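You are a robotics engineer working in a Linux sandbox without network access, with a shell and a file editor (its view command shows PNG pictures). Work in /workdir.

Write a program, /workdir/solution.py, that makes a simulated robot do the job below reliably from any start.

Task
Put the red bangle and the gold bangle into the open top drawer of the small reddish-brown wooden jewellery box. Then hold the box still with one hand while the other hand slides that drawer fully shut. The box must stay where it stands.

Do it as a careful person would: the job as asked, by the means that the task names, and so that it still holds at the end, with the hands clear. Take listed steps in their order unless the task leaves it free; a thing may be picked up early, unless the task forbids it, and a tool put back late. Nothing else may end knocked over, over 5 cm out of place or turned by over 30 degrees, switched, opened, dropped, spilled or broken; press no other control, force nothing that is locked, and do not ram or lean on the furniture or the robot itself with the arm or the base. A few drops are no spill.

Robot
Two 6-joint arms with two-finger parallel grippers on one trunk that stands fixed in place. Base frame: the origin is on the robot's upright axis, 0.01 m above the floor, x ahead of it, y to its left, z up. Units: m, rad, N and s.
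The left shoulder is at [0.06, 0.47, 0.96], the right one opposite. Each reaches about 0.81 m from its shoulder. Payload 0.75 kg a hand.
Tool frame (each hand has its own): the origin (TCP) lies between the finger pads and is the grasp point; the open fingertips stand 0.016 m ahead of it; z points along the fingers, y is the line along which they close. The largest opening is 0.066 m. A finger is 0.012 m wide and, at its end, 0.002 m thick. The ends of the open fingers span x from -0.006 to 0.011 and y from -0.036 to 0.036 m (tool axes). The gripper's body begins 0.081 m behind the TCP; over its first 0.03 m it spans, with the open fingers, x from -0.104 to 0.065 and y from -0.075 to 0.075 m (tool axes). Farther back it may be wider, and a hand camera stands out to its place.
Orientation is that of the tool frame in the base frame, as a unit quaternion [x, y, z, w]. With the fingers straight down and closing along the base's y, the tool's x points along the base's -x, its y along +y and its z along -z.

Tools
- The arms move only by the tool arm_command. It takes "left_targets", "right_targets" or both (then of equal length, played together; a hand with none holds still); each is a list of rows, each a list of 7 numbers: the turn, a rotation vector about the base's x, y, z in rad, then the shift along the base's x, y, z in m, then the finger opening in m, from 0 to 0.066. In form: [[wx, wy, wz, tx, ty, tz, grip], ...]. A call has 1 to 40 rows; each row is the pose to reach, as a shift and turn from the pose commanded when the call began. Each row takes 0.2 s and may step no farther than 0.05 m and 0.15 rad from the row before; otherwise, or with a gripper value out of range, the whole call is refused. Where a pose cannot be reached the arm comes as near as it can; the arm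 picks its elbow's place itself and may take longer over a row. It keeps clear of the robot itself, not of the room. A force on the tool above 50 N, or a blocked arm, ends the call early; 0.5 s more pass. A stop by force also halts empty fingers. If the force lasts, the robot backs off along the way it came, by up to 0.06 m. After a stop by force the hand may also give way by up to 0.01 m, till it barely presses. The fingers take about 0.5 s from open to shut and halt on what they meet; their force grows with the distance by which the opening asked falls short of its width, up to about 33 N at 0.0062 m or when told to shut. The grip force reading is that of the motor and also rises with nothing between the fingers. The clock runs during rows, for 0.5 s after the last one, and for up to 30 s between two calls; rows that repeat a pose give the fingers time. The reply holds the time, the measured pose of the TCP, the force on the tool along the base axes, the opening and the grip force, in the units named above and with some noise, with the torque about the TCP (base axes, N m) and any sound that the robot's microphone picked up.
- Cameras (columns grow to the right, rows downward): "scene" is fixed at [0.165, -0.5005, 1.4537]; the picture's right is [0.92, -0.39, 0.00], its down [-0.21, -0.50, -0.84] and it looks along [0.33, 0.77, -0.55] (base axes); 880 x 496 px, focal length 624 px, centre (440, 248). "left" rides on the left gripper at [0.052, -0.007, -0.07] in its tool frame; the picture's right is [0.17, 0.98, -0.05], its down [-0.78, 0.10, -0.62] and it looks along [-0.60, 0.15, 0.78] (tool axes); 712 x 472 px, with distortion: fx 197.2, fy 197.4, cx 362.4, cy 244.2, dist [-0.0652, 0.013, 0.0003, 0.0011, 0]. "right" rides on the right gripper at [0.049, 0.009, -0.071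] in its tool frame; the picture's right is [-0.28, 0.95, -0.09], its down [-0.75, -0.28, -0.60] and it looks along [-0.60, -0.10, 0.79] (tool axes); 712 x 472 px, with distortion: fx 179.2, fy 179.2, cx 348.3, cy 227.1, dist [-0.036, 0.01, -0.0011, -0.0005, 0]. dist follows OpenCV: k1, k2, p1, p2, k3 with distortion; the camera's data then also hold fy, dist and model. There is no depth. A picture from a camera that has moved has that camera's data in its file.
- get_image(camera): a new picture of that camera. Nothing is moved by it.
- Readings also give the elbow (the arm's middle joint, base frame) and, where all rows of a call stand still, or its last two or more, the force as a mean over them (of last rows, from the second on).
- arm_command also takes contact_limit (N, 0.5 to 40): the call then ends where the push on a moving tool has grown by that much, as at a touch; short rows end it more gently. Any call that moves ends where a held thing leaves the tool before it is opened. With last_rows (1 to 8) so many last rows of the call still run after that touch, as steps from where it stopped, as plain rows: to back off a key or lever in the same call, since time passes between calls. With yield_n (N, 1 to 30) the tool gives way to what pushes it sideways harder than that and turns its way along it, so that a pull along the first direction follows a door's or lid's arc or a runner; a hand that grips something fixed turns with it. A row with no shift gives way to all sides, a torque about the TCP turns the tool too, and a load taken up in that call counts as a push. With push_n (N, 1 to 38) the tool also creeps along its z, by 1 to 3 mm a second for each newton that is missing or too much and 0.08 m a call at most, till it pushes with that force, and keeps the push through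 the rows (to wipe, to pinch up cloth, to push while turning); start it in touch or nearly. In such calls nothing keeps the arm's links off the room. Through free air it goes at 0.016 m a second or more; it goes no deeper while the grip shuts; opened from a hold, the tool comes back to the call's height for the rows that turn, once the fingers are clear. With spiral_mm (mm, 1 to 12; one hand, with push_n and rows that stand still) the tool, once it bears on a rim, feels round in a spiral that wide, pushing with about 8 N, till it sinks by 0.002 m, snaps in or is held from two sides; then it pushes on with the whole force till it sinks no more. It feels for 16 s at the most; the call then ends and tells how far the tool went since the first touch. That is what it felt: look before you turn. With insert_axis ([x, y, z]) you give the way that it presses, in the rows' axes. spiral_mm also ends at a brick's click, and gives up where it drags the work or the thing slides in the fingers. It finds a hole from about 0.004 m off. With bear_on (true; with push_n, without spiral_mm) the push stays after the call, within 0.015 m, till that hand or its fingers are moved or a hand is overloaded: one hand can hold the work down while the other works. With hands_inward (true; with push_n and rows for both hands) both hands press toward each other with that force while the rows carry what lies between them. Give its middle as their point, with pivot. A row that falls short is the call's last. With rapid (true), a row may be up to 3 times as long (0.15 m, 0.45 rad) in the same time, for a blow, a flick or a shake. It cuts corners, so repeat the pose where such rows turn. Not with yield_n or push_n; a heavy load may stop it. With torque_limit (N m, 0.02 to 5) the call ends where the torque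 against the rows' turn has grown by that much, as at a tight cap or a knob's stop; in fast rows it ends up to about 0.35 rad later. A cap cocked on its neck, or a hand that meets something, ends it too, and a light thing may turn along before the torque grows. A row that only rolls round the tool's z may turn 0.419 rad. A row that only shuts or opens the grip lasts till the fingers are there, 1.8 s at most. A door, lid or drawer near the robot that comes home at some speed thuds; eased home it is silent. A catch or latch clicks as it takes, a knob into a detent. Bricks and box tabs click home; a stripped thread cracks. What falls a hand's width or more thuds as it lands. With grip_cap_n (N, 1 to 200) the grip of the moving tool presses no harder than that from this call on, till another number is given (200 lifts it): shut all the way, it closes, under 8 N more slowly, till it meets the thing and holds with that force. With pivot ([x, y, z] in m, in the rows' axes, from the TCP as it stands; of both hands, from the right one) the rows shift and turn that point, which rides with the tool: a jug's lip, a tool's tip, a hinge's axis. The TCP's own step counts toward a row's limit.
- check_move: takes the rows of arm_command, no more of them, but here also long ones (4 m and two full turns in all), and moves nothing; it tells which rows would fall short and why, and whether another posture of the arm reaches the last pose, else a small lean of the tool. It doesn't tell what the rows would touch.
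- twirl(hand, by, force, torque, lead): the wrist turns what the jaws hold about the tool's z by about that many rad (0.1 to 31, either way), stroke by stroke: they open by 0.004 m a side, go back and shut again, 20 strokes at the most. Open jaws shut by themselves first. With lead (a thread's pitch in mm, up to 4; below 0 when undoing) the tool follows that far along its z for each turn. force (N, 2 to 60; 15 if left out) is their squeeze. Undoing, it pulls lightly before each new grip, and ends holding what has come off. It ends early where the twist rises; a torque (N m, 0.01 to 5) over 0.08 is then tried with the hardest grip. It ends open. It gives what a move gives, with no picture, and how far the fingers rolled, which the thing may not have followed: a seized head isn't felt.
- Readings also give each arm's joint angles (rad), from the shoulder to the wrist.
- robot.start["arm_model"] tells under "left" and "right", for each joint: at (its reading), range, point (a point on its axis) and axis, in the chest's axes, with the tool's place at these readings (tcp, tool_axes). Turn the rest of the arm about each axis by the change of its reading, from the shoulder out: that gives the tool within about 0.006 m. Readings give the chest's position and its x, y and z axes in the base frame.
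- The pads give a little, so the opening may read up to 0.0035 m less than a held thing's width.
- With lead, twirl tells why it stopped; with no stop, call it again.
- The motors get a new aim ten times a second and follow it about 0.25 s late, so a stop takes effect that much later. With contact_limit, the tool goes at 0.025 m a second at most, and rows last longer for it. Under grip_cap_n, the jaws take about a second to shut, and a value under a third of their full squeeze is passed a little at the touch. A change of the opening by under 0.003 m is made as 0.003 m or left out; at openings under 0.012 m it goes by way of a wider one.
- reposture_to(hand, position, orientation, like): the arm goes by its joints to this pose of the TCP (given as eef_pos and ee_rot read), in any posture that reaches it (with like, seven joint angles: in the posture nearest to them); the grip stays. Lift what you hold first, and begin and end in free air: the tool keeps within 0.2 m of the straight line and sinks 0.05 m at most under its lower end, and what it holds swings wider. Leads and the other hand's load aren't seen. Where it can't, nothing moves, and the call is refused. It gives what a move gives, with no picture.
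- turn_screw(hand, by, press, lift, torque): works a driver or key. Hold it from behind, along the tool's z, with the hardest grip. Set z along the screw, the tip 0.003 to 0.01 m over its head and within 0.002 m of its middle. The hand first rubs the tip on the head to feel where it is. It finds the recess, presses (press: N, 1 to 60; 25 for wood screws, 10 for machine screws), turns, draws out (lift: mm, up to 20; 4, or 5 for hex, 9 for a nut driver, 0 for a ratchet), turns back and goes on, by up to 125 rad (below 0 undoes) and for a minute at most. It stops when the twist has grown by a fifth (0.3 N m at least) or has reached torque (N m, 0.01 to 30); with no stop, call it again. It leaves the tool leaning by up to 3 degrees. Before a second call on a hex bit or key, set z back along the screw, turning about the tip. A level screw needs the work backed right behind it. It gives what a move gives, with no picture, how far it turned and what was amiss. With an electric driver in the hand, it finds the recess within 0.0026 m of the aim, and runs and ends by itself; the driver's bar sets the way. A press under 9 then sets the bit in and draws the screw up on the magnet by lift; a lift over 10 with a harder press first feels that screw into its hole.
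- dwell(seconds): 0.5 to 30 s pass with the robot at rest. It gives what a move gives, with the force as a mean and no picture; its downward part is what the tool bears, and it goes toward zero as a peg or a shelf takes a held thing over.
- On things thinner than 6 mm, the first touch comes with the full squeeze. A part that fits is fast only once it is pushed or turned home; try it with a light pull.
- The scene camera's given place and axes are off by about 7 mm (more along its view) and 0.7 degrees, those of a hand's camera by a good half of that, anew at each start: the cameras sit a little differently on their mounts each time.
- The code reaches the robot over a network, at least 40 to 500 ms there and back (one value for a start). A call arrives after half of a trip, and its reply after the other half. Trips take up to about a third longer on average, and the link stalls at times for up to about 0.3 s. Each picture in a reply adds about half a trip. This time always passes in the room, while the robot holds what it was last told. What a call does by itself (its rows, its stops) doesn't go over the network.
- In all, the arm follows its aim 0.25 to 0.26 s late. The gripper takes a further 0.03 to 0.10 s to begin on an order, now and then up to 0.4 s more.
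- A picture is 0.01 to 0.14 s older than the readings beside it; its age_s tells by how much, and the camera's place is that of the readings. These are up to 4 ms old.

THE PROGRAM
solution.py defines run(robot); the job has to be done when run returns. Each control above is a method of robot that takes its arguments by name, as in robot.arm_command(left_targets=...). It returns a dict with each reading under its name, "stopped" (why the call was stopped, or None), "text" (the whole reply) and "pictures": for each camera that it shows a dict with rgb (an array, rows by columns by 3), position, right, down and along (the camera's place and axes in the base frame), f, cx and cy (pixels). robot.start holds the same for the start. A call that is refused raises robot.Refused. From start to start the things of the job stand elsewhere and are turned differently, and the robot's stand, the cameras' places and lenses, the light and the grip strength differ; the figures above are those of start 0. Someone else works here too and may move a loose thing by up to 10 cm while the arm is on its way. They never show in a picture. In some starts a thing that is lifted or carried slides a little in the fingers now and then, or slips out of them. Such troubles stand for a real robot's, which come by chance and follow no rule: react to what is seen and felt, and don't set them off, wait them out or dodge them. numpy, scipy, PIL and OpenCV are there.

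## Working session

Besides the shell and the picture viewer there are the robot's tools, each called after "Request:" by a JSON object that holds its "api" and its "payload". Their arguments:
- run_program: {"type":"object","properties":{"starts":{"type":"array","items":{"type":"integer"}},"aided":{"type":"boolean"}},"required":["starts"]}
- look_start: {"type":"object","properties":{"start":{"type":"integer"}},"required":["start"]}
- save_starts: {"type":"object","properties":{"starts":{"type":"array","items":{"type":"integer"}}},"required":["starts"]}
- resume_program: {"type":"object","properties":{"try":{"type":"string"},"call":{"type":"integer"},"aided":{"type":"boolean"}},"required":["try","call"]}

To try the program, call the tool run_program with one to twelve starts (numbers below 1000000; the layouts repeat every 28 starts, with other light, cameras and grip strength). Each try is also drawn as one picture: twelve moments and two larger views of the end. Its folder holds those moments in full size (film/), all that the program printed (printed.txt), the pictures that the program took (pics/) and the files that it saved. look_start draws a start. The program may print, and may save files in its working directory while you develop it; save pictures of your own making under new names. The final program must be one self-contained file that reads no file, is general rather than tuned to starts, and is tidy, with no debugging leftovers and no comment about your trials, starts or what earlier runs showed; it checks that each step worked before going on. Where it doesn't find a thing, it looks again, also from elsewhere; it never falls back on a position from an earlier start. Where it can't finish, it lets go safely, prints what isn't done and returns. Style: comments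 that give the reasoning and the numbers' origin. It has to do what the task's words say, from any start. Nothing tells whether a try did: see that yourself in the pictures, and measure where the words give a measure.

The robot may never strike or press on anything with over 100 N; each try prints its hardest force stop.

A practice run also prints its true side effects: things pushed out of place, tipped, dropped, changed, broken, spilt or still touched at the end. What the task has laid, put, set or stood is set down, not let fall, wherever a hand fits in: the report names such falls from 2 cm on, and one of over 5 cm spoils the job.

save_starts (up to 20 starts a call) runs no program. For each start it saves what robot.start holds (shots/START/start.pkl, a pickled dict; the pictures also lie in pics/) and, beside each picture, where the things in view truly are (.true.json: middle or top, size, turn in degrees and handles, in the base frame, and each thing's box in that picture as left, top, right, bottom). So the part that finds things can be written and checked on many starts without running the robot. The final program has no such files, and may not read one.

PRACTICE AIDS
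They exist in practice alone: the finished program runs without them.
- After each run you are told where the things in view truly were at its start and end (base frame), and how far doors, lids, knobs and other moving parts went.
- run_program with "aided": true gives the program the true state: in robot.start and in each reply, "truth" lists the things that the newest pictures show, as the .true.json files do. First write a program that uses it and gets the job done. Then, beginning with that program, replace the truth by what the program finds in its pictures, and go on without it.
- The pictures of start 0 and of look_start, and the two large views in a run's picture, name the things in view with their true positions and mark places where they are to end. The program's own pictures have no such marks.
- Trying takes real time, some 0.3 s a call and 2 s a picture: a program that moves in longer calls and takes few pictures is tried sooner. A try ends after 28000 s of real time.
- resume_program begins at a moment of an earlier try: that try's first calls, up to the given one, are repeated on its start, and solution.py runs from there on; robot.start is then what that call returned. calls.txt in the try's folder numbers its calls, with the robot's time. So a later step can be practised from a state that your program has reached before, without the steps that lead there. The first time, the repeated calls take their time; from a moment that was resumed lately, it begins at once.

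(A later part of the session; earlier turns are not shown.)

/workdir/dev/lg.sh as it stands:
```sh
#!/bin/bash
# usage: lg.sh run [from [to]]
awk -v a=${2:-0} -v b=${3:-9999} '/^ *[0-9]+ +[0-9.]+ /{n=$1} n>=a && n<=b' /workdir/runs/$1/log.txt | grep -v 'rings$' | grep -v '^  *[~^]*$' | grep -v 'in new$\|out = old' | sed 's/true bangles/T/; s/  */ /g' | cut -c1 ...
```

```bash
cd /workdir && cat parts/p6_world.py parts/p7_plan.py
```

```text
# ---------------------------------------------------------------- what is known

# The filter's state, in rows of six: the box's pose, the scene camera's error, and for each
# hand the error of its joints, that of its tool, and a passing error that belongs to the present
# posture. The spreads are the task's figures for these errors.
BOX, SCENE = 0, 1
JOINTS, TOOL, PASSING = range(3)
HAND_ROW = {"left": 2, "right": 5}
SPREADS = np.array([(0.02, 0.02, 0.008, 0.1, 0.04, 0.004),
                    (0.007, 0.007, 0.007, 0.004, 0.004, 0.008)]
                   + [(0.005, 0.006, 0.006, 0.01, 0.01, 0.01),
                      (0.04, 0.04, 0.04, 0.003, 0.003, 0.003),
                      (0.012, 0.012, 0.012, 0.002, 0.002, 0.002)] * 2)
NUDGED = np.array([0.001, 0.001, 0, 0.005, 0, 0.001])  # what work in the drawer may do to the box
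# A ground plan of all that the arms can reach, in cells of a centimetre.
CELL, PLAN_CORNER, PLAN_SHAPE = 0.01, np.array([-0.4, -1.2]), (150, 240)
CELLS = np.moveaxis(np.indices(PLAN_SHAPE), 0, -1) * CELL + PLAN_CORNER
COLOURS = ("red", "gold")
# Bangles mostly score over 0.8; other things up to 0.6 on the table and 0.7 in the drawer.
TABLE_SCORE, TRAY_SCORE = 0.64, 0.74
RED_FROM = 0.28  # redness is about 0.9 for the red bangle and -0.3 for the gold one


def grid(xs, ys, z, pitch):
    x, y = np.meshgrid(np.arange(*xs, pitch), np.arange(*ys, pitch))
    return np.stack([x.ravel(), y.ravel(), np.full(x.size, z)], 1)


def cells_of(points):
    cells = ((points[..., :2] - PLAN_CORNER) / CELL).round().astype(np.int32)
    return tuple(cells[..., i].clip(0, size - 1) for i, size in enumerate(PLAN_SHAPE))


def outside_hull(points):
    """For each cell, how far it lies outside the points' convex hull in the ground plan."""
    outside = np.ones(PLAN_SHAPE, np.uint8)
    cv2.fillConvexPoly(outside, cv2.convexHull(np.stack(cells_of(points)[::-1], 1)), 0)
    return CELL * ndimage.distance_transform_edt(outside)


class World:
    """The box, the bangles, the bare table and the hands' errors, kept up from each picture."""

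    def __init__(self, robot):
        self.robot = robot
        readings = dict(robot.start)
        self.arms = {hand: Arm(robot, readings, hand) for hand in HANDS}
        self.state, self.cov = np.zeros(SPREADS.shape), np.diag(SPREADS.ravel() ** 2)
        self.measured_at = {hand: arm.joints for hand, arm in self.arms.items()}
        self.mount_errors = {hand: [] for hand in HANDS}
        self.box = None
        self.bangles, self.lain = {}, []
        self.expected = dict.fromkeys(COLOURS, np.zeros(3))
        self.bare = np.zeros(PLAN_SHAPE, bool)
        self.own_room = [points for arm in self.arms.values()
                         for points in arm.parts() + [arm.shoulder + 0.25 * circle(12)]]

    def other(self, arm):
        return next(other for other in self.arms.values() if other is not arm)

    # The filter

    def loosen(self, row, spreads, keep=1.0):
        """Lets one row of the state change; `keep` is how much of its old value lasts."""
        part = slice(6 * row, 6 * row + 6)
        self.state[row] *= keep
        self.cov[part] *= keep
        self.cov[:, part] *= keep
        self.cov[part, part] += np.diag(np.square(spreads))

    def mapping(self, name):
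        """The matrix that gives the box's pose and this camera's error from the state."""
        matrix = np.zeros((12,) + SPREADS.shape)
        matrix[:6, BOX] = np.eye(6)
        if name == "scene":
            matrix[6:, SCENE] = np.eye(6)
            return matrix.reshape(12, -1)
        arm, row = self.arms[name], HAND_ROW[name]
        keep = np.exp(-norm(arm.joints - self.measured_at[name]))
        self.loosen(row + PASSING, SPREADS[row + PASSING] * np.sqrt(1 - keep ** 2), keep)
        self.measured_at[name] = arm.joints
        position, axes = arm.forward(arm.joints)[:2]
        moved, moved_axes = arm.forward(arm.joints + 1e-4 * np.eye(6))[:2]
        matrix[6:, row + JOINTS] = np.c_[turn_of(axes.T @ moved_axes), (moved - position) @ axes].T / 1e-4
        matrix[6:, row + TOOL] = matrix[6:, row + PASSING] = np.eye(6)
        return matrix.reshape(12, -1)

    def absorb(self, matrix, fitted, information):
        """Takes in a measurement: what matrix @ state came out as, and how much it told."""
        before = matrix @ self.cov @ matrix.T
        after = np.linalg.inv(np.linalg.inv(before) + information)
        gain = self.cov @ matrix.T @ np.linalg.inv(before)
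        self.state += (gain @ (fitted - matrix @ self.state.ravel())).reshape(-1, 6)
        self.cov -= gain @ (before - after) @ gain.T
        self.box = Box(self.state[BOX])
        for hand, row in HAND_ROW.items():
            self.arms[hand].joint_error = self.state[row + JOINTS].copy()
            self.arms[hand].tool_error = self.state[row + TOOL] + self.state[row + PASSING]

    def touched(self, arm, point, height):
        """This point of the hand rests on the level surface at this height of the box."""
        position, axes = arm.pose()
        way = np.r_[0, 0, -1, 0, -height, 0, np.cross(point - position, UP) @ axes, UP @ axes]
        matrix = (way @ self.mapping(arm.hand))[None]
        gap = point[2] - self.box.world(height * UP)[2]
        spread, noise = (matrix @ self.cov @ matrix.T).item(), 0.0015 ** 2
        self.absorb(matrix, matrix @ self.state.ravel() - gap * spread / (spread + noise), 1 / noise)

    def drawer_pushed(self, left):
        """A hand has pushed the drawer to within about this distance of shut."""
        self.state[BOX, 5] = np.clip(left / self.box.scale, 0, self.box.travel)
        self.loosen(BOX, (0.002, 0.002, 0, 0.02, 0, 0.005))
        self.box = Box(self.state[BOX])

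    # Pictures

    def picture(self, name):
        picture = self.robot.get_image(camera=name)["pictures"][name]
        if name == "scene":
            view = View(name, picture)
            view.mask_out([part for arm in self.arms.values() for part in arm.parts()])
        else:
            arm = self.arms[name]
            view = View(name, picture, *arm.forward(arm.joints)[:2])
            self.correct_mount(view, arm.opening)
            view.mask_out(arm.parts()[:5] + self.other(arm).parts())
        view.robot_mask = cv2.dilate(view.robot_mask, np.ones((11, 11), np.uint8))
        return view

    def correct_mount(self, view, opening):
        """Sets a hand's camera where its pictures of the open fingers have shown it to be."""
        errors = self.mount_errors[view.name]
        if opening > 0.03:
            error, share = fit_fingers(view, opening)
            if share > 0.5:
                errors.append(error)
        if errors:
            view.position, view.axes = view.true_pose(np.median(errors, 0))

    def measure_box(self, view):
        """Fits the box to a picture and, if it does fit, learns from that."""
        matrix = self.mapping(view.name)
        fitted, information, share, count = fit_box(view, matrix @ self.state.ravel(),
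                                                    matrix @ self.cov @ matrix.T)
        # True fits have about 0.7 of the outline on edges, false ones 0.3; a short outline
        # fits anywhere.
        view.shows_box = share > 0.45 + 5 / (count + 1)
        if view.shows_box:
            self.absorb(matrix, fitted, information)
        view.error = (matrix @ self.state.ravel())[6:]

    def search_box(self, view):
        """Looks for the box anywhere in a picture. Returns whether it is there."""
        matrix = self.mapping(view.name)
        error = (matrix @ self.state.ravel())[6:]
        view.error = error
        box_cov = np.diag(SPREADS[BOX] ** 2)
        grows = np.eye(6)
        grows[2, 4] = DRESSER_HEIGHT
        box_cov = grows @ box_cov @ grows.T
        cov = np.zeros((12, 12))
        cov[:6, :6], cov[6:, 6:] = box_cov, (matrix @ self.cov @ matrix.T)[6:, 6:]
        fits = [fit_box(view, np.r_[guess, error], cov)
                for cast in (-0.15, 0, 0.15, 0.3) for guess in box_guesses(view, cast)]
        fitted, _, share, count = max(fits, key=lambda fit: fit[2] * np.sqrt(fit[3]))
        if share < 0.52 or count < 110:  # the whole outline has about 200 points
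            return False
        self.loosen(BOX, np.zeros(6), keep=0)
        self.state[BOX], self.cov[:6, :6] = fitted[:6], box_cov
        self.box = Box(self.state[BOX])
        return True

    def sees(self, view, points):
        """Pixels of the points, and whether each is in plain sight."""
        pixels, seen = view.project(points)
        seen &= view.unmasked(pixels)
        seen[seen] = ~self.box.hides(view.eye, points[seen])
        return pixels, seen

    def note_bare_table(self, view):
        """Marks the cells that have the colour of the table round the box: nothing stands there."""
        points = np.c_[CELLS.reshape(-1, 2), np.full(self.bare.size, self.box.table)]
        pixels, seen = self.sees(view, points)
        local = self.box.local(points)
        beside = seen & (norm(local) < 0.2) & (local[:, 1] < 0)
        if beside.sum() > 50:
            colours = view.sample(pixels.reshape(PLAN_SHAPE + (2,))).reshape(-1, 3)
            off = colours - np.median(colours[beside], 0)
            alike = (np.abs(off[:, 0]) < 1.0) & (norm(off[:, 1:]) < 0.15)
            self.bare |= (seen & alike).reshape(PLAN_SHAPE)

    def table_places(self, pitch):
        """Places on the table where a bangle may lie: they start up to 0.32 m from the box's
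        middle and may be moved by 0.1 m."""
        places = grid((-0.43, 0.43), (-0.36, 0.22), TUBE_RADIUS, pitch)
        beside = block_distance(places, (-HALF_W, -HALF_D, 0), (HALF_W, HALF_D, HEIGHT))
        return self.box.world(places[(beside > RING_RADIUS) & (norm(places) < 0.43)])

    def open_places(self, pitch):
        """The same, and the box's top, where one may land that slips from the fingers."""
        top = grid((-HALF_W, HALF_W), (-HALF_D, HALF_D), HEIGHT + TUBE_RADIUS, pitch)
        return np.vstack([self.table_places(pitch), self.box.world(top)])

    def spare_places(self, ring):
        """Where else this bangle could lie. The table surely reaches from the box's foot to
        wherever a bangle has lain."""
        foot = self.box.world(combinations((-HALF_W, HALF_W), (-HALF_D, HALF_D), [0]).T)
        off_table = outside_hull(np.vstack([foot] + [each.points(0.5) for each in self.lain]))
        places = self.table_places(0.03)
        places = places[(off_table + self.unknown_ground()[1])[cells_of(places)] == 0]
        for other in self.bangles.values():
            places = places[(norm(places - other.centre) > 0.1) | (other is ring)]
        return places

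    def tray_places(self, pitch):
        across = TRAY_X - RING_RADIUS
        places = grid((-across, across), (TRAY_Y[0] + RING_RADIUS, TRAY_Y[1] - RING_RADIUS),
                      TRAY_Z[0] + TUBE_RADIUS, pitch)
        return self.box.world(places + self.box.pull)

    def in_tray(self, ring):
        place = self.box.local(ring.centre) - self.box.pull
        return block_distance(place, *zip((-TRAY_X, TRAY_X), TRAY_Y, TRAY_Z)) < 0

    def note_bangles(self, view):
        """Notes the bangles that a picture shows on the table and in the drawer."""
        found = []
        for places, tilt, least in ((self.open_places(0.003), 0.01, TABLE_SCORE),
                                    (self.tray_places(0.003), 0.08, TRAY_SCORE)):
            for ring, score, redness in rings_among(view, self.box, places, tilt):
                # Where a bangle was last seen or laid, less evidence will do.
                red, gold = (int(norm(ring.centre - self.expected[each]) < 0.02) for each in COLOURS)
                if score + 0.12 * (red or gold) > least:
                    colour = "red" if redness + 0.15 * (red - gold) > RED_FROM else "gold"
                    found.append((score, colour, ring))
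        view.bangles = {colour: ring for _, colour, ring in sorted(found, key=first)}
        self.bangles.update(view.bangles)
        self.expected.update({colour: ring.centre for colour, ring in view.bangles.items()})
        self.lain += [ring for ring in view.bangles.values() if not self.in_tray(ring)
                      and all(norm(ring.centre - old.centre) > CELL for old in self.lain)]

    def study(self, view):
        self.measure_box(view)
        self.note_bare_table(view)
        self.note_bangles(view)
        return view

    def look(self, name):
        return self.study(self.picture(name))

    def unknown_ground(self):
        """Two maps of how far each cell lies inside ground that may be taken: by tall things,
        which stand behind the work, and by low ones, which may stand anywhere off the way to it."""
        shoulders = [arm.shoulder for arm in self.arms.values()]
        things = [self.box.edges()]
        things += [ring.points(1.5 * self.box.scale) for ring in self.lain]
        tall = np.maximum(outside_hull(np.vstack(self.own_room + things)) - 0.04, 0)
        free = np.any([outside_hull(np.vstack(shoulders + [each])) < 0.025 for each in things], 0)
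        # Specks of glare or grain are no things; round the rest goes a margin of two cells.
        taken = ndimage.binary_opening(~(free | self.bare), np.ones((2, 2)))
        taken = ndimage.distance_transform_edt(~taken) < 2.5
        return tall, CELL * ndimage.distance_transform_edt(taken)


# ---------------------------------------------------------------- choosing poses

BARRED = 100.0        # the cost from which a pose is not taken
PINCH_OPEN = 0.036    # one finger inside the bangle and one outside, each 14 mm from the tube
NEARLY_SHUT = 0.017   # just clear of the tube, and of the drawer's walls
GRASP_TILTS = (-44, -37, -28, -16, 0, 16, 27, 37, 45)  # degrees; beyond, the hand meets the table
# Where a bangle may be brought in the drawer: x, 6 mm from either side or in the middle, and
# the height above the floor. The raised slots are for lying on the other bangle, and for a hand
# at full stretch, whose flat fingers meet the drawer's rim just before the bangle touches down.
SLOTS = combinations((-0.039, 0, 0.039), (0, 2 * TUBE_RADIUS, 0.012)).T
SPINS = about("z", np.radians(np.arange(0, 360, 10)))
HOVER = 0.05
ENTRY = 0.046         # above the drawer's floor: 15 mm over its rim, and no long fall from there
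SKIM = 0.02           # fingertips this high pass over a bangle
STANDOFF = 0.012      # moves through free air end this far before a touch
LINK_RADIUS = 0.033
LEVER = np.array([0.65, 0.65, 0.4, 0.2, 0.2, 0.1])  # about so many metres per radian of a joint


def pointing(heading, tilt, twist=0.0):
    """Tool axes with the fingers tilted from straight down toward a heading, and twisted."""
    return about("z", heading) @ about("y", np.pi - tilt) @ about("z", twist)


def leading_point(axes, way):
    """The point of the fingertips that touches first along `way`, in the tool's frame."""
    slant = np.clip((axes[..., 0] @ way) / 0.3, -1, 1)
< truncated lines 292-441 >
... be close to things, and the arm has to get there or away all the same.
        barred = (cost >= BARRED) & (norm((poses[:, None] - ends) * LEVER).min(1) > 0.03)
        cost = (1 + cost % BARRED) ** 3 / 4 + self.strain(poses) % BARRED
        if held:  # should it slip, it is to fall little, land flat and stay on the dresser
            position, axes = self.arm.pose(poses)
            centre = position + axes @ held.centre
            beeline = np.linspace(*placed(*self.arm.pose(ends), held.centre[None])[:, 0], 30)
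            stray = norm((centre[:, None] - beeline)[..., :2]).min(1)
            cost += (20 * ramp(stray, 0.015, 0.2) + 10 * (1 - (axes @ held.axes)[:, 2, 2])
                     + 10 * ramp(centre[:, 2] - beeline[:, 2].max(), 0.004, 0.05))
        return cost, barred

    def route(self, goal, held=None):
        """Closely spaced joint poses along the cheapest way from here to the goal, through any
        of the vias. A leg is judged by its ends until a cheapest way uses it."""
        ends = np.array([self.arm.joints, goal])
        nodes = np.array([*ends, self.arm.home, *self.vias(ends, held)])
        length = norm((nodes[:, None] - nodes) * LEVER) + 1e-6
        guess = np.r_[0, 0, self.passing_cost(nodes[2:], ends, held)[0].clip(0, 20)]
        cost, barred, checked = (guess[:, None] + guess) / 2, np.zeros(length.shape), set()
        while True:
            weight = 0.05 + length * (1 + cost / 2) + 1e6 * barred
            before = csgraph.dijkstra(weight, indices=0, return_predecessors=True)[1]
            legs = [(before[1], 1)]
            while legs[0][0] != 0:
                legs.insert(0, (before[legs[0][0]], legs[0][0]))
            if checked.issuperset(legs):
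                break
            for one, two in set(legs) - checked:
                poses = np.linspace(nodes[one], nodes[two], 3 + int(length[one, two] / 0.012))
                costs, bars = self.passing_cost(poses, ends, held)
                for leg in ((one, two), (two, one)):
                    cost[leg], barred[leg] = costs[1:-1].mean(), bars.any()
                    checked.add(leg)
        if any(barred[leg] for leg in legs):
            raise Failed(f"the {self.arm.hand} arm has no free way")
        return np.vstack([np.linspace(nodes[one], nodes[two], 2 + int(length[one, two] / 0.002))
                          for one, two in legs])

    def viewpoint(self, targets, used, count=3000):
        """Joints from which the hand's camera sees the most of these points and of the box,
        away from the last few of the places `used` before."""
        arm, box, random = self.arm, self.box, np.random.default_rng(len(used))
        targets = random.permutation(targets)[:60]
        edges = box.edges()[::12]
        position = random.choice(targets, count) + random.uniform(-0.2, 0.2, (count, 3))
        position += random.uniform(0, 0.4, (count, 1)) * (arm.shoulder - position)
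        position[:, 2] = box.world(HEIGHT * UP)[2] + random.uniform(0.02, 0.18, count)
        axes = pointing(arm.heading_to(position) + random.normal(0, 0.4, count),
                        random.uniform(-0.3, 0.9, count), random.normal(0, 0.9, count))
        joints = arm.solve(position, axes)
        eyes = position + axes @ arm.eye
        points = np.vstack([targets, edges])
        local = (points - eyes[:, None]) @ axes @ arm.eye_axes
        # The fingers fill the picture below its middle, far things come out small, and what is
        # planned at the picture's border may fall outside it.
        pixels, inside = arm.camera.lens(local)
        border = np.minimum(pixels, arm.camera.size - pixels).min(-1)
        worth = inside * (local[..., 1] < 0) * ramp(norm(local), 0.7, 0.2) * ramp(border, 0, 50)
        worth *= np.concatenate([np.full(len(each), 10 / len(each)) for each in (targets, edges)])
        score = -0.3 * norm(joints - arm.joints) - self.strain(joints)
        for eye in used[-3:]:
            score -= 3 * ramp(norm(eyes - eye), 0.12, 0.02)
        best = np.argsort(-worth.sum(1) - score)[:300]
        score = score[best] - self.crowding(joints[best], arm.grip, margin=0.04)
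        score += [worth[i] @ ~box.hides(eyes[i], points) for i in best]
        if score.max() < -BARRED / 2:
            raise Failed(f"the {arm.hand} hand has no place to look from")
        return joints[best[score.argmax()]]

    def grasps(self, ring):
        """The best pinch of a bangle's tube for each way of holding it. The fingers close along
        a spoke and tilt along the tube, so both reach the table. Only as a last way under the open
        drawer may they lean a little across it, which makes the grip shallow."""
        scale, found = self.box.scale, []
        cramped = self.box.distance(ring.centre[None] + KNOB_Z * scale * UP)[0] < 0.045
        on_top = self.box.level_under(ring.centre) > 0
        for lean, tilt, side in itertools.product((0, -0.2, 0.2) if cramped else [0],
                                                  np.radians(GRASP_TILTS), (-1, 1)):
            axes = SPINS @ about("x", lean) @ pointing(0.0, tilt)
            pinch = ring.centre + side * RING_RADIUS * scale * SPINS[..., 1]
            position = touching_at(pinch - TUBE_RADIUS * scale * UP, axes, -UP)
            cost = self.path_cost([position, position + SKIM * UP, position], axes, PINCH_OPEN,
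                                  touching=on_top)
            # The hand comes from above. Under the open drawer it has to come low and from
            # behind, though that takes the bangle toward the dresser's edge.
            ways = np.array([np.tile(HOVER * UP, (len(axes), 1)),
                             1.3 * SKIM * UP - 0.07 * unit(axes[..., 2] * (1, 1, 0))])
            costs = np.array([self.path_cost([position, position + way], axes, PINCH_OPEN, cost,
                                             margin=0.008) for way in ways[:1 + bool(tilt)]])
            costs[1:] += 2.5
            cost = costs.min(0) + 1.5 * tilt ** 2 + 40 * abs(lean)
            # The hand cannot twist through its stop, so keep the best on either side of it.
            twist = self.arm.solve(position, axes)[:, 5]
            for i in {np.argmin(cost + BARRED * (sign * twist < 0)) for sign in (-1, 1)}:
                held = Ring((ring.centre - position[i]) @ axes[i], axes[i].T)
                found.append(Grasp(cost[i], self.arm, position[i], axes[i], held,
                                   ways[costs[:, i].argmin(), i]))
        return sorted(found, key=lambda grasp: grasp.cost)

    def set_down(self, held, slot, start):
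        """The best way, from the joints `start`, to lay the held bangle at a slot: cost,
        positions from above the drawer down to the slot, and the tool's axes.

        The bangle sinks through the middle of the opening and moves back under the box's top, so
        that it lands behind the finger rings. It may be tipped a little, for more reach or
        because it has turned in the fingers.
        """
        arm, box = self.arm, self.box
        heading = about("z", arm.heading_to(box.world((slot[0], -HALF_D, 0))))
        axes = np.concatenate([SPINS @ arm.pose(start)[1]] + [
            heading @ about("y", -tip) @ SPINS @ held.axes.T for tip in np.radians((0, 7, 14))])
        behind, axes = np.repeat((0.005, -0.002), len(axes)), np.concatenate([axes, axes])
        tip = norm((axes @ held.axes)[:, :2, 2])
        middle = (TRAY_Y[0] - box.travel - HALF_D) / 2
        back = TRINKETS_Y - box.travel + RING_RADIUS + TUBE_RADIUS + behind
        floor = TRAY_Z[0] + slot[1] + TUBE_RADIUS + RING_RADIUS * tip
        passage = (TRAY_Z[0] + slot[1] + HEIGHT - BOARD) / 2
        entry = floor - slot[1] + ENTRY / box.scale
        way = [(middle - 0.004, entry), (middle + 0.003, passage + 0.005),
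               ((middle + back) / 2, passage + 0.002), (back, passage), (back, floor)]
        positions = [box.world(np.stack(np.broadcast_arrays(slot[0], y, z), -1))
                     - axes @ held.centre for y, z in way]
        cost = self.path_cost(positions[-2:], axes, NEARLY_SHUT, touching=True)
        cost = self.path_cost(positions[::-1], axes, NEARLY_SHUT, cost, held=held)
        # A twist that would pass the wrist's stop has to go the long way round.
        move = arm.solve(positions[0], axes) - start
        cost += 25 * tip ** 2 + 1.5 * (behind < 0) + norm(move) / 2 + 8 * ramp(abs(move[:, 5]), 3, 5)
        i = cost.argmin()
        return cost[i], [position[i] for position in positions], axes[i]

    def best_set_down(self, held, costs, start, below=BARRED):
        """The same for the best slot, where each has a cost of its own."""
        best = below, None, None
        for wish, slot in sorted(zip(costs, SLOTS), key=first):
            if wish < best[0]:
                cost, path, axes = self.set_down(held, slot, start)
                best = min(best, (wish + cost, path, axes), key=first)
        return best

    def set_on_table(self, grasp, spot):
        """The same pinch, with the bangle lying at another spot of the table."""
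        axes = SPINS @ grasp.axes
        position = spot - axes @ grasp.held.centre
        cost = self.path_cost([position, position + HOVER * UP, position], axes, PINCH_OPEN)
        i = cost.argmin()
        return Grasp(cost[i], self.arm, position[i], axes[i], grasp.held, HOVER * UP)

    def presses(self, points, way, stages, tilts):
        """Poses in which the shut fingertips press along `way` at one of the box's points, the
        cheapest first: costs, points, axes and bodies. `stages` lists the tool's shifts during
        the press, each with the box as it is then."""
        point, aside, tilt, twist = combinations(
            range(len(points)), np.radians((-50, -25, 0, 25, 50)), np.radians(tilts),
            np.radians((-135, -90, -45, 0, 45, 90, 135)))
        points = np.array(points)[point.astype(int)]
        axes = pointing(self.arm.heading_to(self.box.world(points)) + aside, tilt, twist)
        position = touching_at(self.box.world(points), axes, way)
        cost = np.max([self.cost(self.arm.solve(position + shift, axes), 0, touching=True, box=box)
                       for shift, box in stages], 0)
        # Best is a press roughly along the fingers, near the box's middle, with the wrist not wrung.
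        cost += (3 * ramp(axes[..., 2] @ way, 0.8, 0) + 10 * np.abs(points[:, 0])
                 + 0.3 * norm(self.arm.solve(position, axes)[:, [3, 5]]))
        best = np.argsort(cost)[:min(120, np.sum(cost < BARRED))]
        if len(best) == 0:
            return []
        bodies = np.concatenate([self.body(self.arm, self.arm.solve(position[best] + shift, axes[best]),
                                           0)[0][:, ::-3] for shift, _ in stages], 1)
        return list(zip(cost[best], points[best], axes[best], bodies))

    def holds(self):
        """Presses on the box's top; a hand at the end of its reach takes a front corner."""
        points = combinations((-0.08, -0.055, -0.025, 0, 0.025, 0.055, 0.08), (-0.055, -0.035),
                              [HEIGHT]).T
        corners = combinations((-0.09, -0.085, 0.085, 0.09), (-0.065, -0.06), [HEIGHT]).T
        stages = [(0 * UP, self.box), (0.03 * UP, self.box)]
        return (self.presses(points, -UP, stages, (0, 15, 30, 42, 52, 60))
                or self.presses(np.vstack([points, corners]), -UP, stages, range(62, 82, 2)))

    def pushes(self):
        """Presses on the drawer's front beside its knob, from open to shut."""
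        box, way = self.box, self.box.axes[:, 1]
        points = combinations((-0.065, -0.05, -0.033, 0.033, 0.05, 0.065),
                              [FRONT_Y[0] - box.travel], [KNOB_Z])
        shut = Box(np.r_[box.origin, box.yaw, box.scale, 0])
        return self.presses(points.T, way, [(box.travel * box.scale * way, shut), (-0.03 * way, box)],
                            (35, 50, 65, 80))


def slot_costs(taken=np.inf):
    """What speaks against each slot, with the other bangle lying at this x."""
    overlaps = np.abs(SLOTS[:, 0] - taken) < 2 * (RING_RADIUS + TUBE_RADIUS)
    return 400 * SLOTS[:, 1] + overlaps * (2 + BARRED * (SLOTS[:, 1] == 0))


def plan_transfer(world, ring, costs):
    """The cost and the grasp of the cheapest way to take a bangle to a slot."""
    best = BARRED, None
    planners = {arm: Planner(world, arm, alone=True) for arm in world.arms.values()}
    grasps = [grasp for planner in planners.values() for grasp in planner.grasps(ring)]
    for grasp in sorted(grasps, key=lambda grasp: grasp.cost):
        start = grasp.arm.solve(grasp.position, grasp.axes)
        cost, path, _ = planners[grasp.arm].best_set_down(grasp.held, costs, start,
                                                          below=best[0] - grasp.cost)
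        if path:
            best = grasp.cost + cost, grasp
    return best


def plan_relay(world, ring, costs):
    """For a bangle that no hand can both take and lay in: a pinch where it lies, and the same
    pinch at a spot of the table from which a hand can."""
    best = BARRED, None, None
    planners = [Planner(world, arm, alone=True) for arm in world.arms.values()]
    grasps = [(planner, grasp) for planner in planners for grasp in planner.grasps(ring)[:8]]
    for count, spot in enumerate(np.random.default_rng(0).permutation(world.spare_places(ring))):
        if count >= 12 and best[0] < BARRED:
            break
        moves = [(grasp, planner.set_on_table(grasp, spot)) for planner, grasp in grasps]
        here, there = min(moves, key=lambda move: move[0].cost + move[1].cost)
        if here.cost + there.cost < best[0]:
            cost = here.cost + there.cost + plan_transfer(world, Ring(spot), costs)[0]
            best = min(best, (cost, here, there), key=first)
    return best


def plan_closing(world):
    """The cheapest pair of a hold and a push whose hands keep apart, with either hand in either
    part. Returns arm, point of the box and tool axes for the hold and for the push."""
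    best, least = None, BARRED
    for holder in world.arms.values():
        pusher = world.other(holder)
        pushes = Planner(world, pusher, alone=True).pushes()
        holds = Planner(world, holder, alone=True).holds() if pushes else []
        for cost, point, axes, body in holds:
            if cost + pushes[0][0] >= least:
                break
            gap = Planner.gap(np.array([push[3] for push in pushes]), body)
            # A push in line with the hold cannot turn the box about it.
            total = (cost + np.array([push[0] + 20 * abs(push[1][0] - point[0]) for push in pushes])
                     + 8 * ramp(gap, 0.04, 0) ** 2 + BARRED * (gap < 0))
            if total.min() < least:
                least = total.min()
                best = (holder, point, axes), (pusher, *pushes[total.argmin()][1:3])
    if best is None:
        raise Failed("the two hands cannot reach the box together")
    return best
```

```bash
cd /workdir && W=200 dev/lg.sh 016_start31 58 100
```

```text
 63 105.6 feel right exp 13.8 went 7.6 4.5/0.0/6 6.9/0.0/9 7.5/1.6/8 7.0/4.4/14 7.2/6.4/14 7.6/8.2/17 
 65 107.6 grip right 0.017 0.0167 0.0
 68 110.3 feel right exp 6.5 went -0.4 [-1 1 0][-10 -10 8]-0.4/2.7/10 -0.2/4.7/13 -0.4/7.1/15 
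 70 112.3 grip right 0 0.0063 26.9
 70 112.3 touched gap 6.5
 71 112.3 view right NO 0.00 0 boxerr [3.5 2.6 -0.2 -0.5 -1.1 0.4] cam [0.4 -0.5 -1.4 -2.8 -4.7 0.8] T [43 -83 152]t0 [47 -127 6]t3 [-39 -21 24]t0
 71 112.3 held [1.6 -29.2 13.3] -> [1.1 -30.2 13.9] tilt 0 at [44 -116 5] score 0.82/-0.59 open 0.0063
 72 116.3 !! arm_command stopped in row 13 (right hand): the held thing left the tool; the commanded pose is now the measured one {}
 72 116.3 PRINT Trouble: the bangle slipped out of the right hand
 72 116.3 == clear_hands
 74 123.4 travel right [1 1 3][-12 -13 9][-1 -4 -12] q [1.28 -0.23 1.51 0.02 1.85 -0.04] bias [10 22 -30 -5 28 10] open 0.0
 76 124.4 view scene ok 0.68 238 boxerr [3.0 2.5 -0.3 -0.2 -1.1 -1.5] cam [0.4 -0.2 -0.0 -1.9 -3.4 -4.9] T [43 -82 152]t0 [36 -174 4]t0
 76 124.4 rings [38 -171 4] 0.91/-0.38 [-161 115 4] 0.47/0.17 [-183 115 4] 0.46/0.17 [240 84 4] 0.42/-0.14
 76 124.4 rings [44 -76 150] 0.70/1.17 [44 -130 151] 0.52/1.27 [12 -125 150] 0.56/0.79
 76 124.4 plan gold right cost 4.8 up [0.60 0.00 -0.80] out [0 0 50]
 78 133.4 travel right [0 0 1] q [0.74 0.80 1.50 -0.78 0.34 -2.05] bias [0 1 -1 1 1 1] open 0.036
 79 133.4 fingers [1.2 6.2 3.1] 0.72
 79 133.4 view right NO 0.00 0 boxerr [3.0 2.5 -0.3 -0.2 -1.1 -1.5] cam [0.5 0.4 -1.4 1.2 -4.9 -0.1] T [43 -82 152]t0 [36 -174 4]t0 [-39 -20 24]t0
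 79 133.4 rings [33 -169 2] 0.90/-0.78 [68 -216 4] 0.40/-0.24 [185 -227 3] 0.47/0.23 [248 -216 3] 0.43/0.15
 81 136.2 glide right [1 1 3][1 2 0] F [-0 -0 4]
 82 136.2 fingers [1.8 6.2 4.0] 0.73
 82 136.2 view right NO 0.00 0 boxerr [3.0 2.5 -0.3 -0.2 -1.1 -1.5] cam [0.5 0.3 -1.4 1.0 -4.9 -0.1] T [43 -82 152]t0 [36 -174 4]t0 [-39 -20 24]t0
 82 136.2 rings [32 -168 3] 0.90/-0.70 [154 -222 5] 0.44/0.18 [68 -214 2] 0.44/-0.36
 83 137.9 glide right [-0 1 1] F [-1 -2 7]
 83 137.9 == pinch gold
 89 143.7 feel right exp 11.8 went 13.4 4.7/0.0/7 7.9/0.0/7 10.8/0.0/8 12.9/0.2/8 13.8/1.5/11 13.4/4.1/15 
 91 150.5 grip right 0.017 0.0228 15.5
 92 151.7 feel right exp 0.0 went -0.9 [0 -0 0][-8 -7 10]-0.9/3.2/22 
 94 153.9 grip right 0 0.0058 27.0
 94 153.9 touched gap -0.9
 95 153.9 view right NO 0.00 0 boxerr [3.0 2.5 -0.5 -0.2 -1.1 -1.5] cam [0.5 0.0 -1.4 0.5 -4.9 -0.6] T [43 -82 153]t0 [48 -179 6]t3 [-39 -20 24]t0
 95 153.9 held [1.2 -29.1 13.0] -> [-1.2 -29.7 11.4] tilt 0 at [44 -171 6] score 0.78/-0.56 open 0.0058
 96 157.0 back right [-0 1 3][-15 -14 20][-1 -4 -5] open 0.0058
 96 157.0 == put_in gold
 97 161.9 travel right [-3 -2 -0] q [0.86 0.73 1.10 -0.35 0.75 -2.54] bias [-1 6 -10 7 3 -9] open 0.0056
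 98 161.9 view right ok 0.66 82 boxerr [3.6 3.5 -0.7 -0.4 -1.0 -1.5] cam [1.2 0.8 -2.0 -0.1 -3.7 -1.9] T [43 -83 153]t0 [-35 -129 200]t4
 98 161.9 held [-1.2 -29.7 11.4] -> [1.6 -30.3 11.3] tilt 4 at [-39 -123 197] score 0.82/-0.66 open 0.0056
 98 161.9 lay tilt 41 tip 0 [-39 -80 150]
 99 164.0 glide right [2 2 -1] F [15 17 -2]
```

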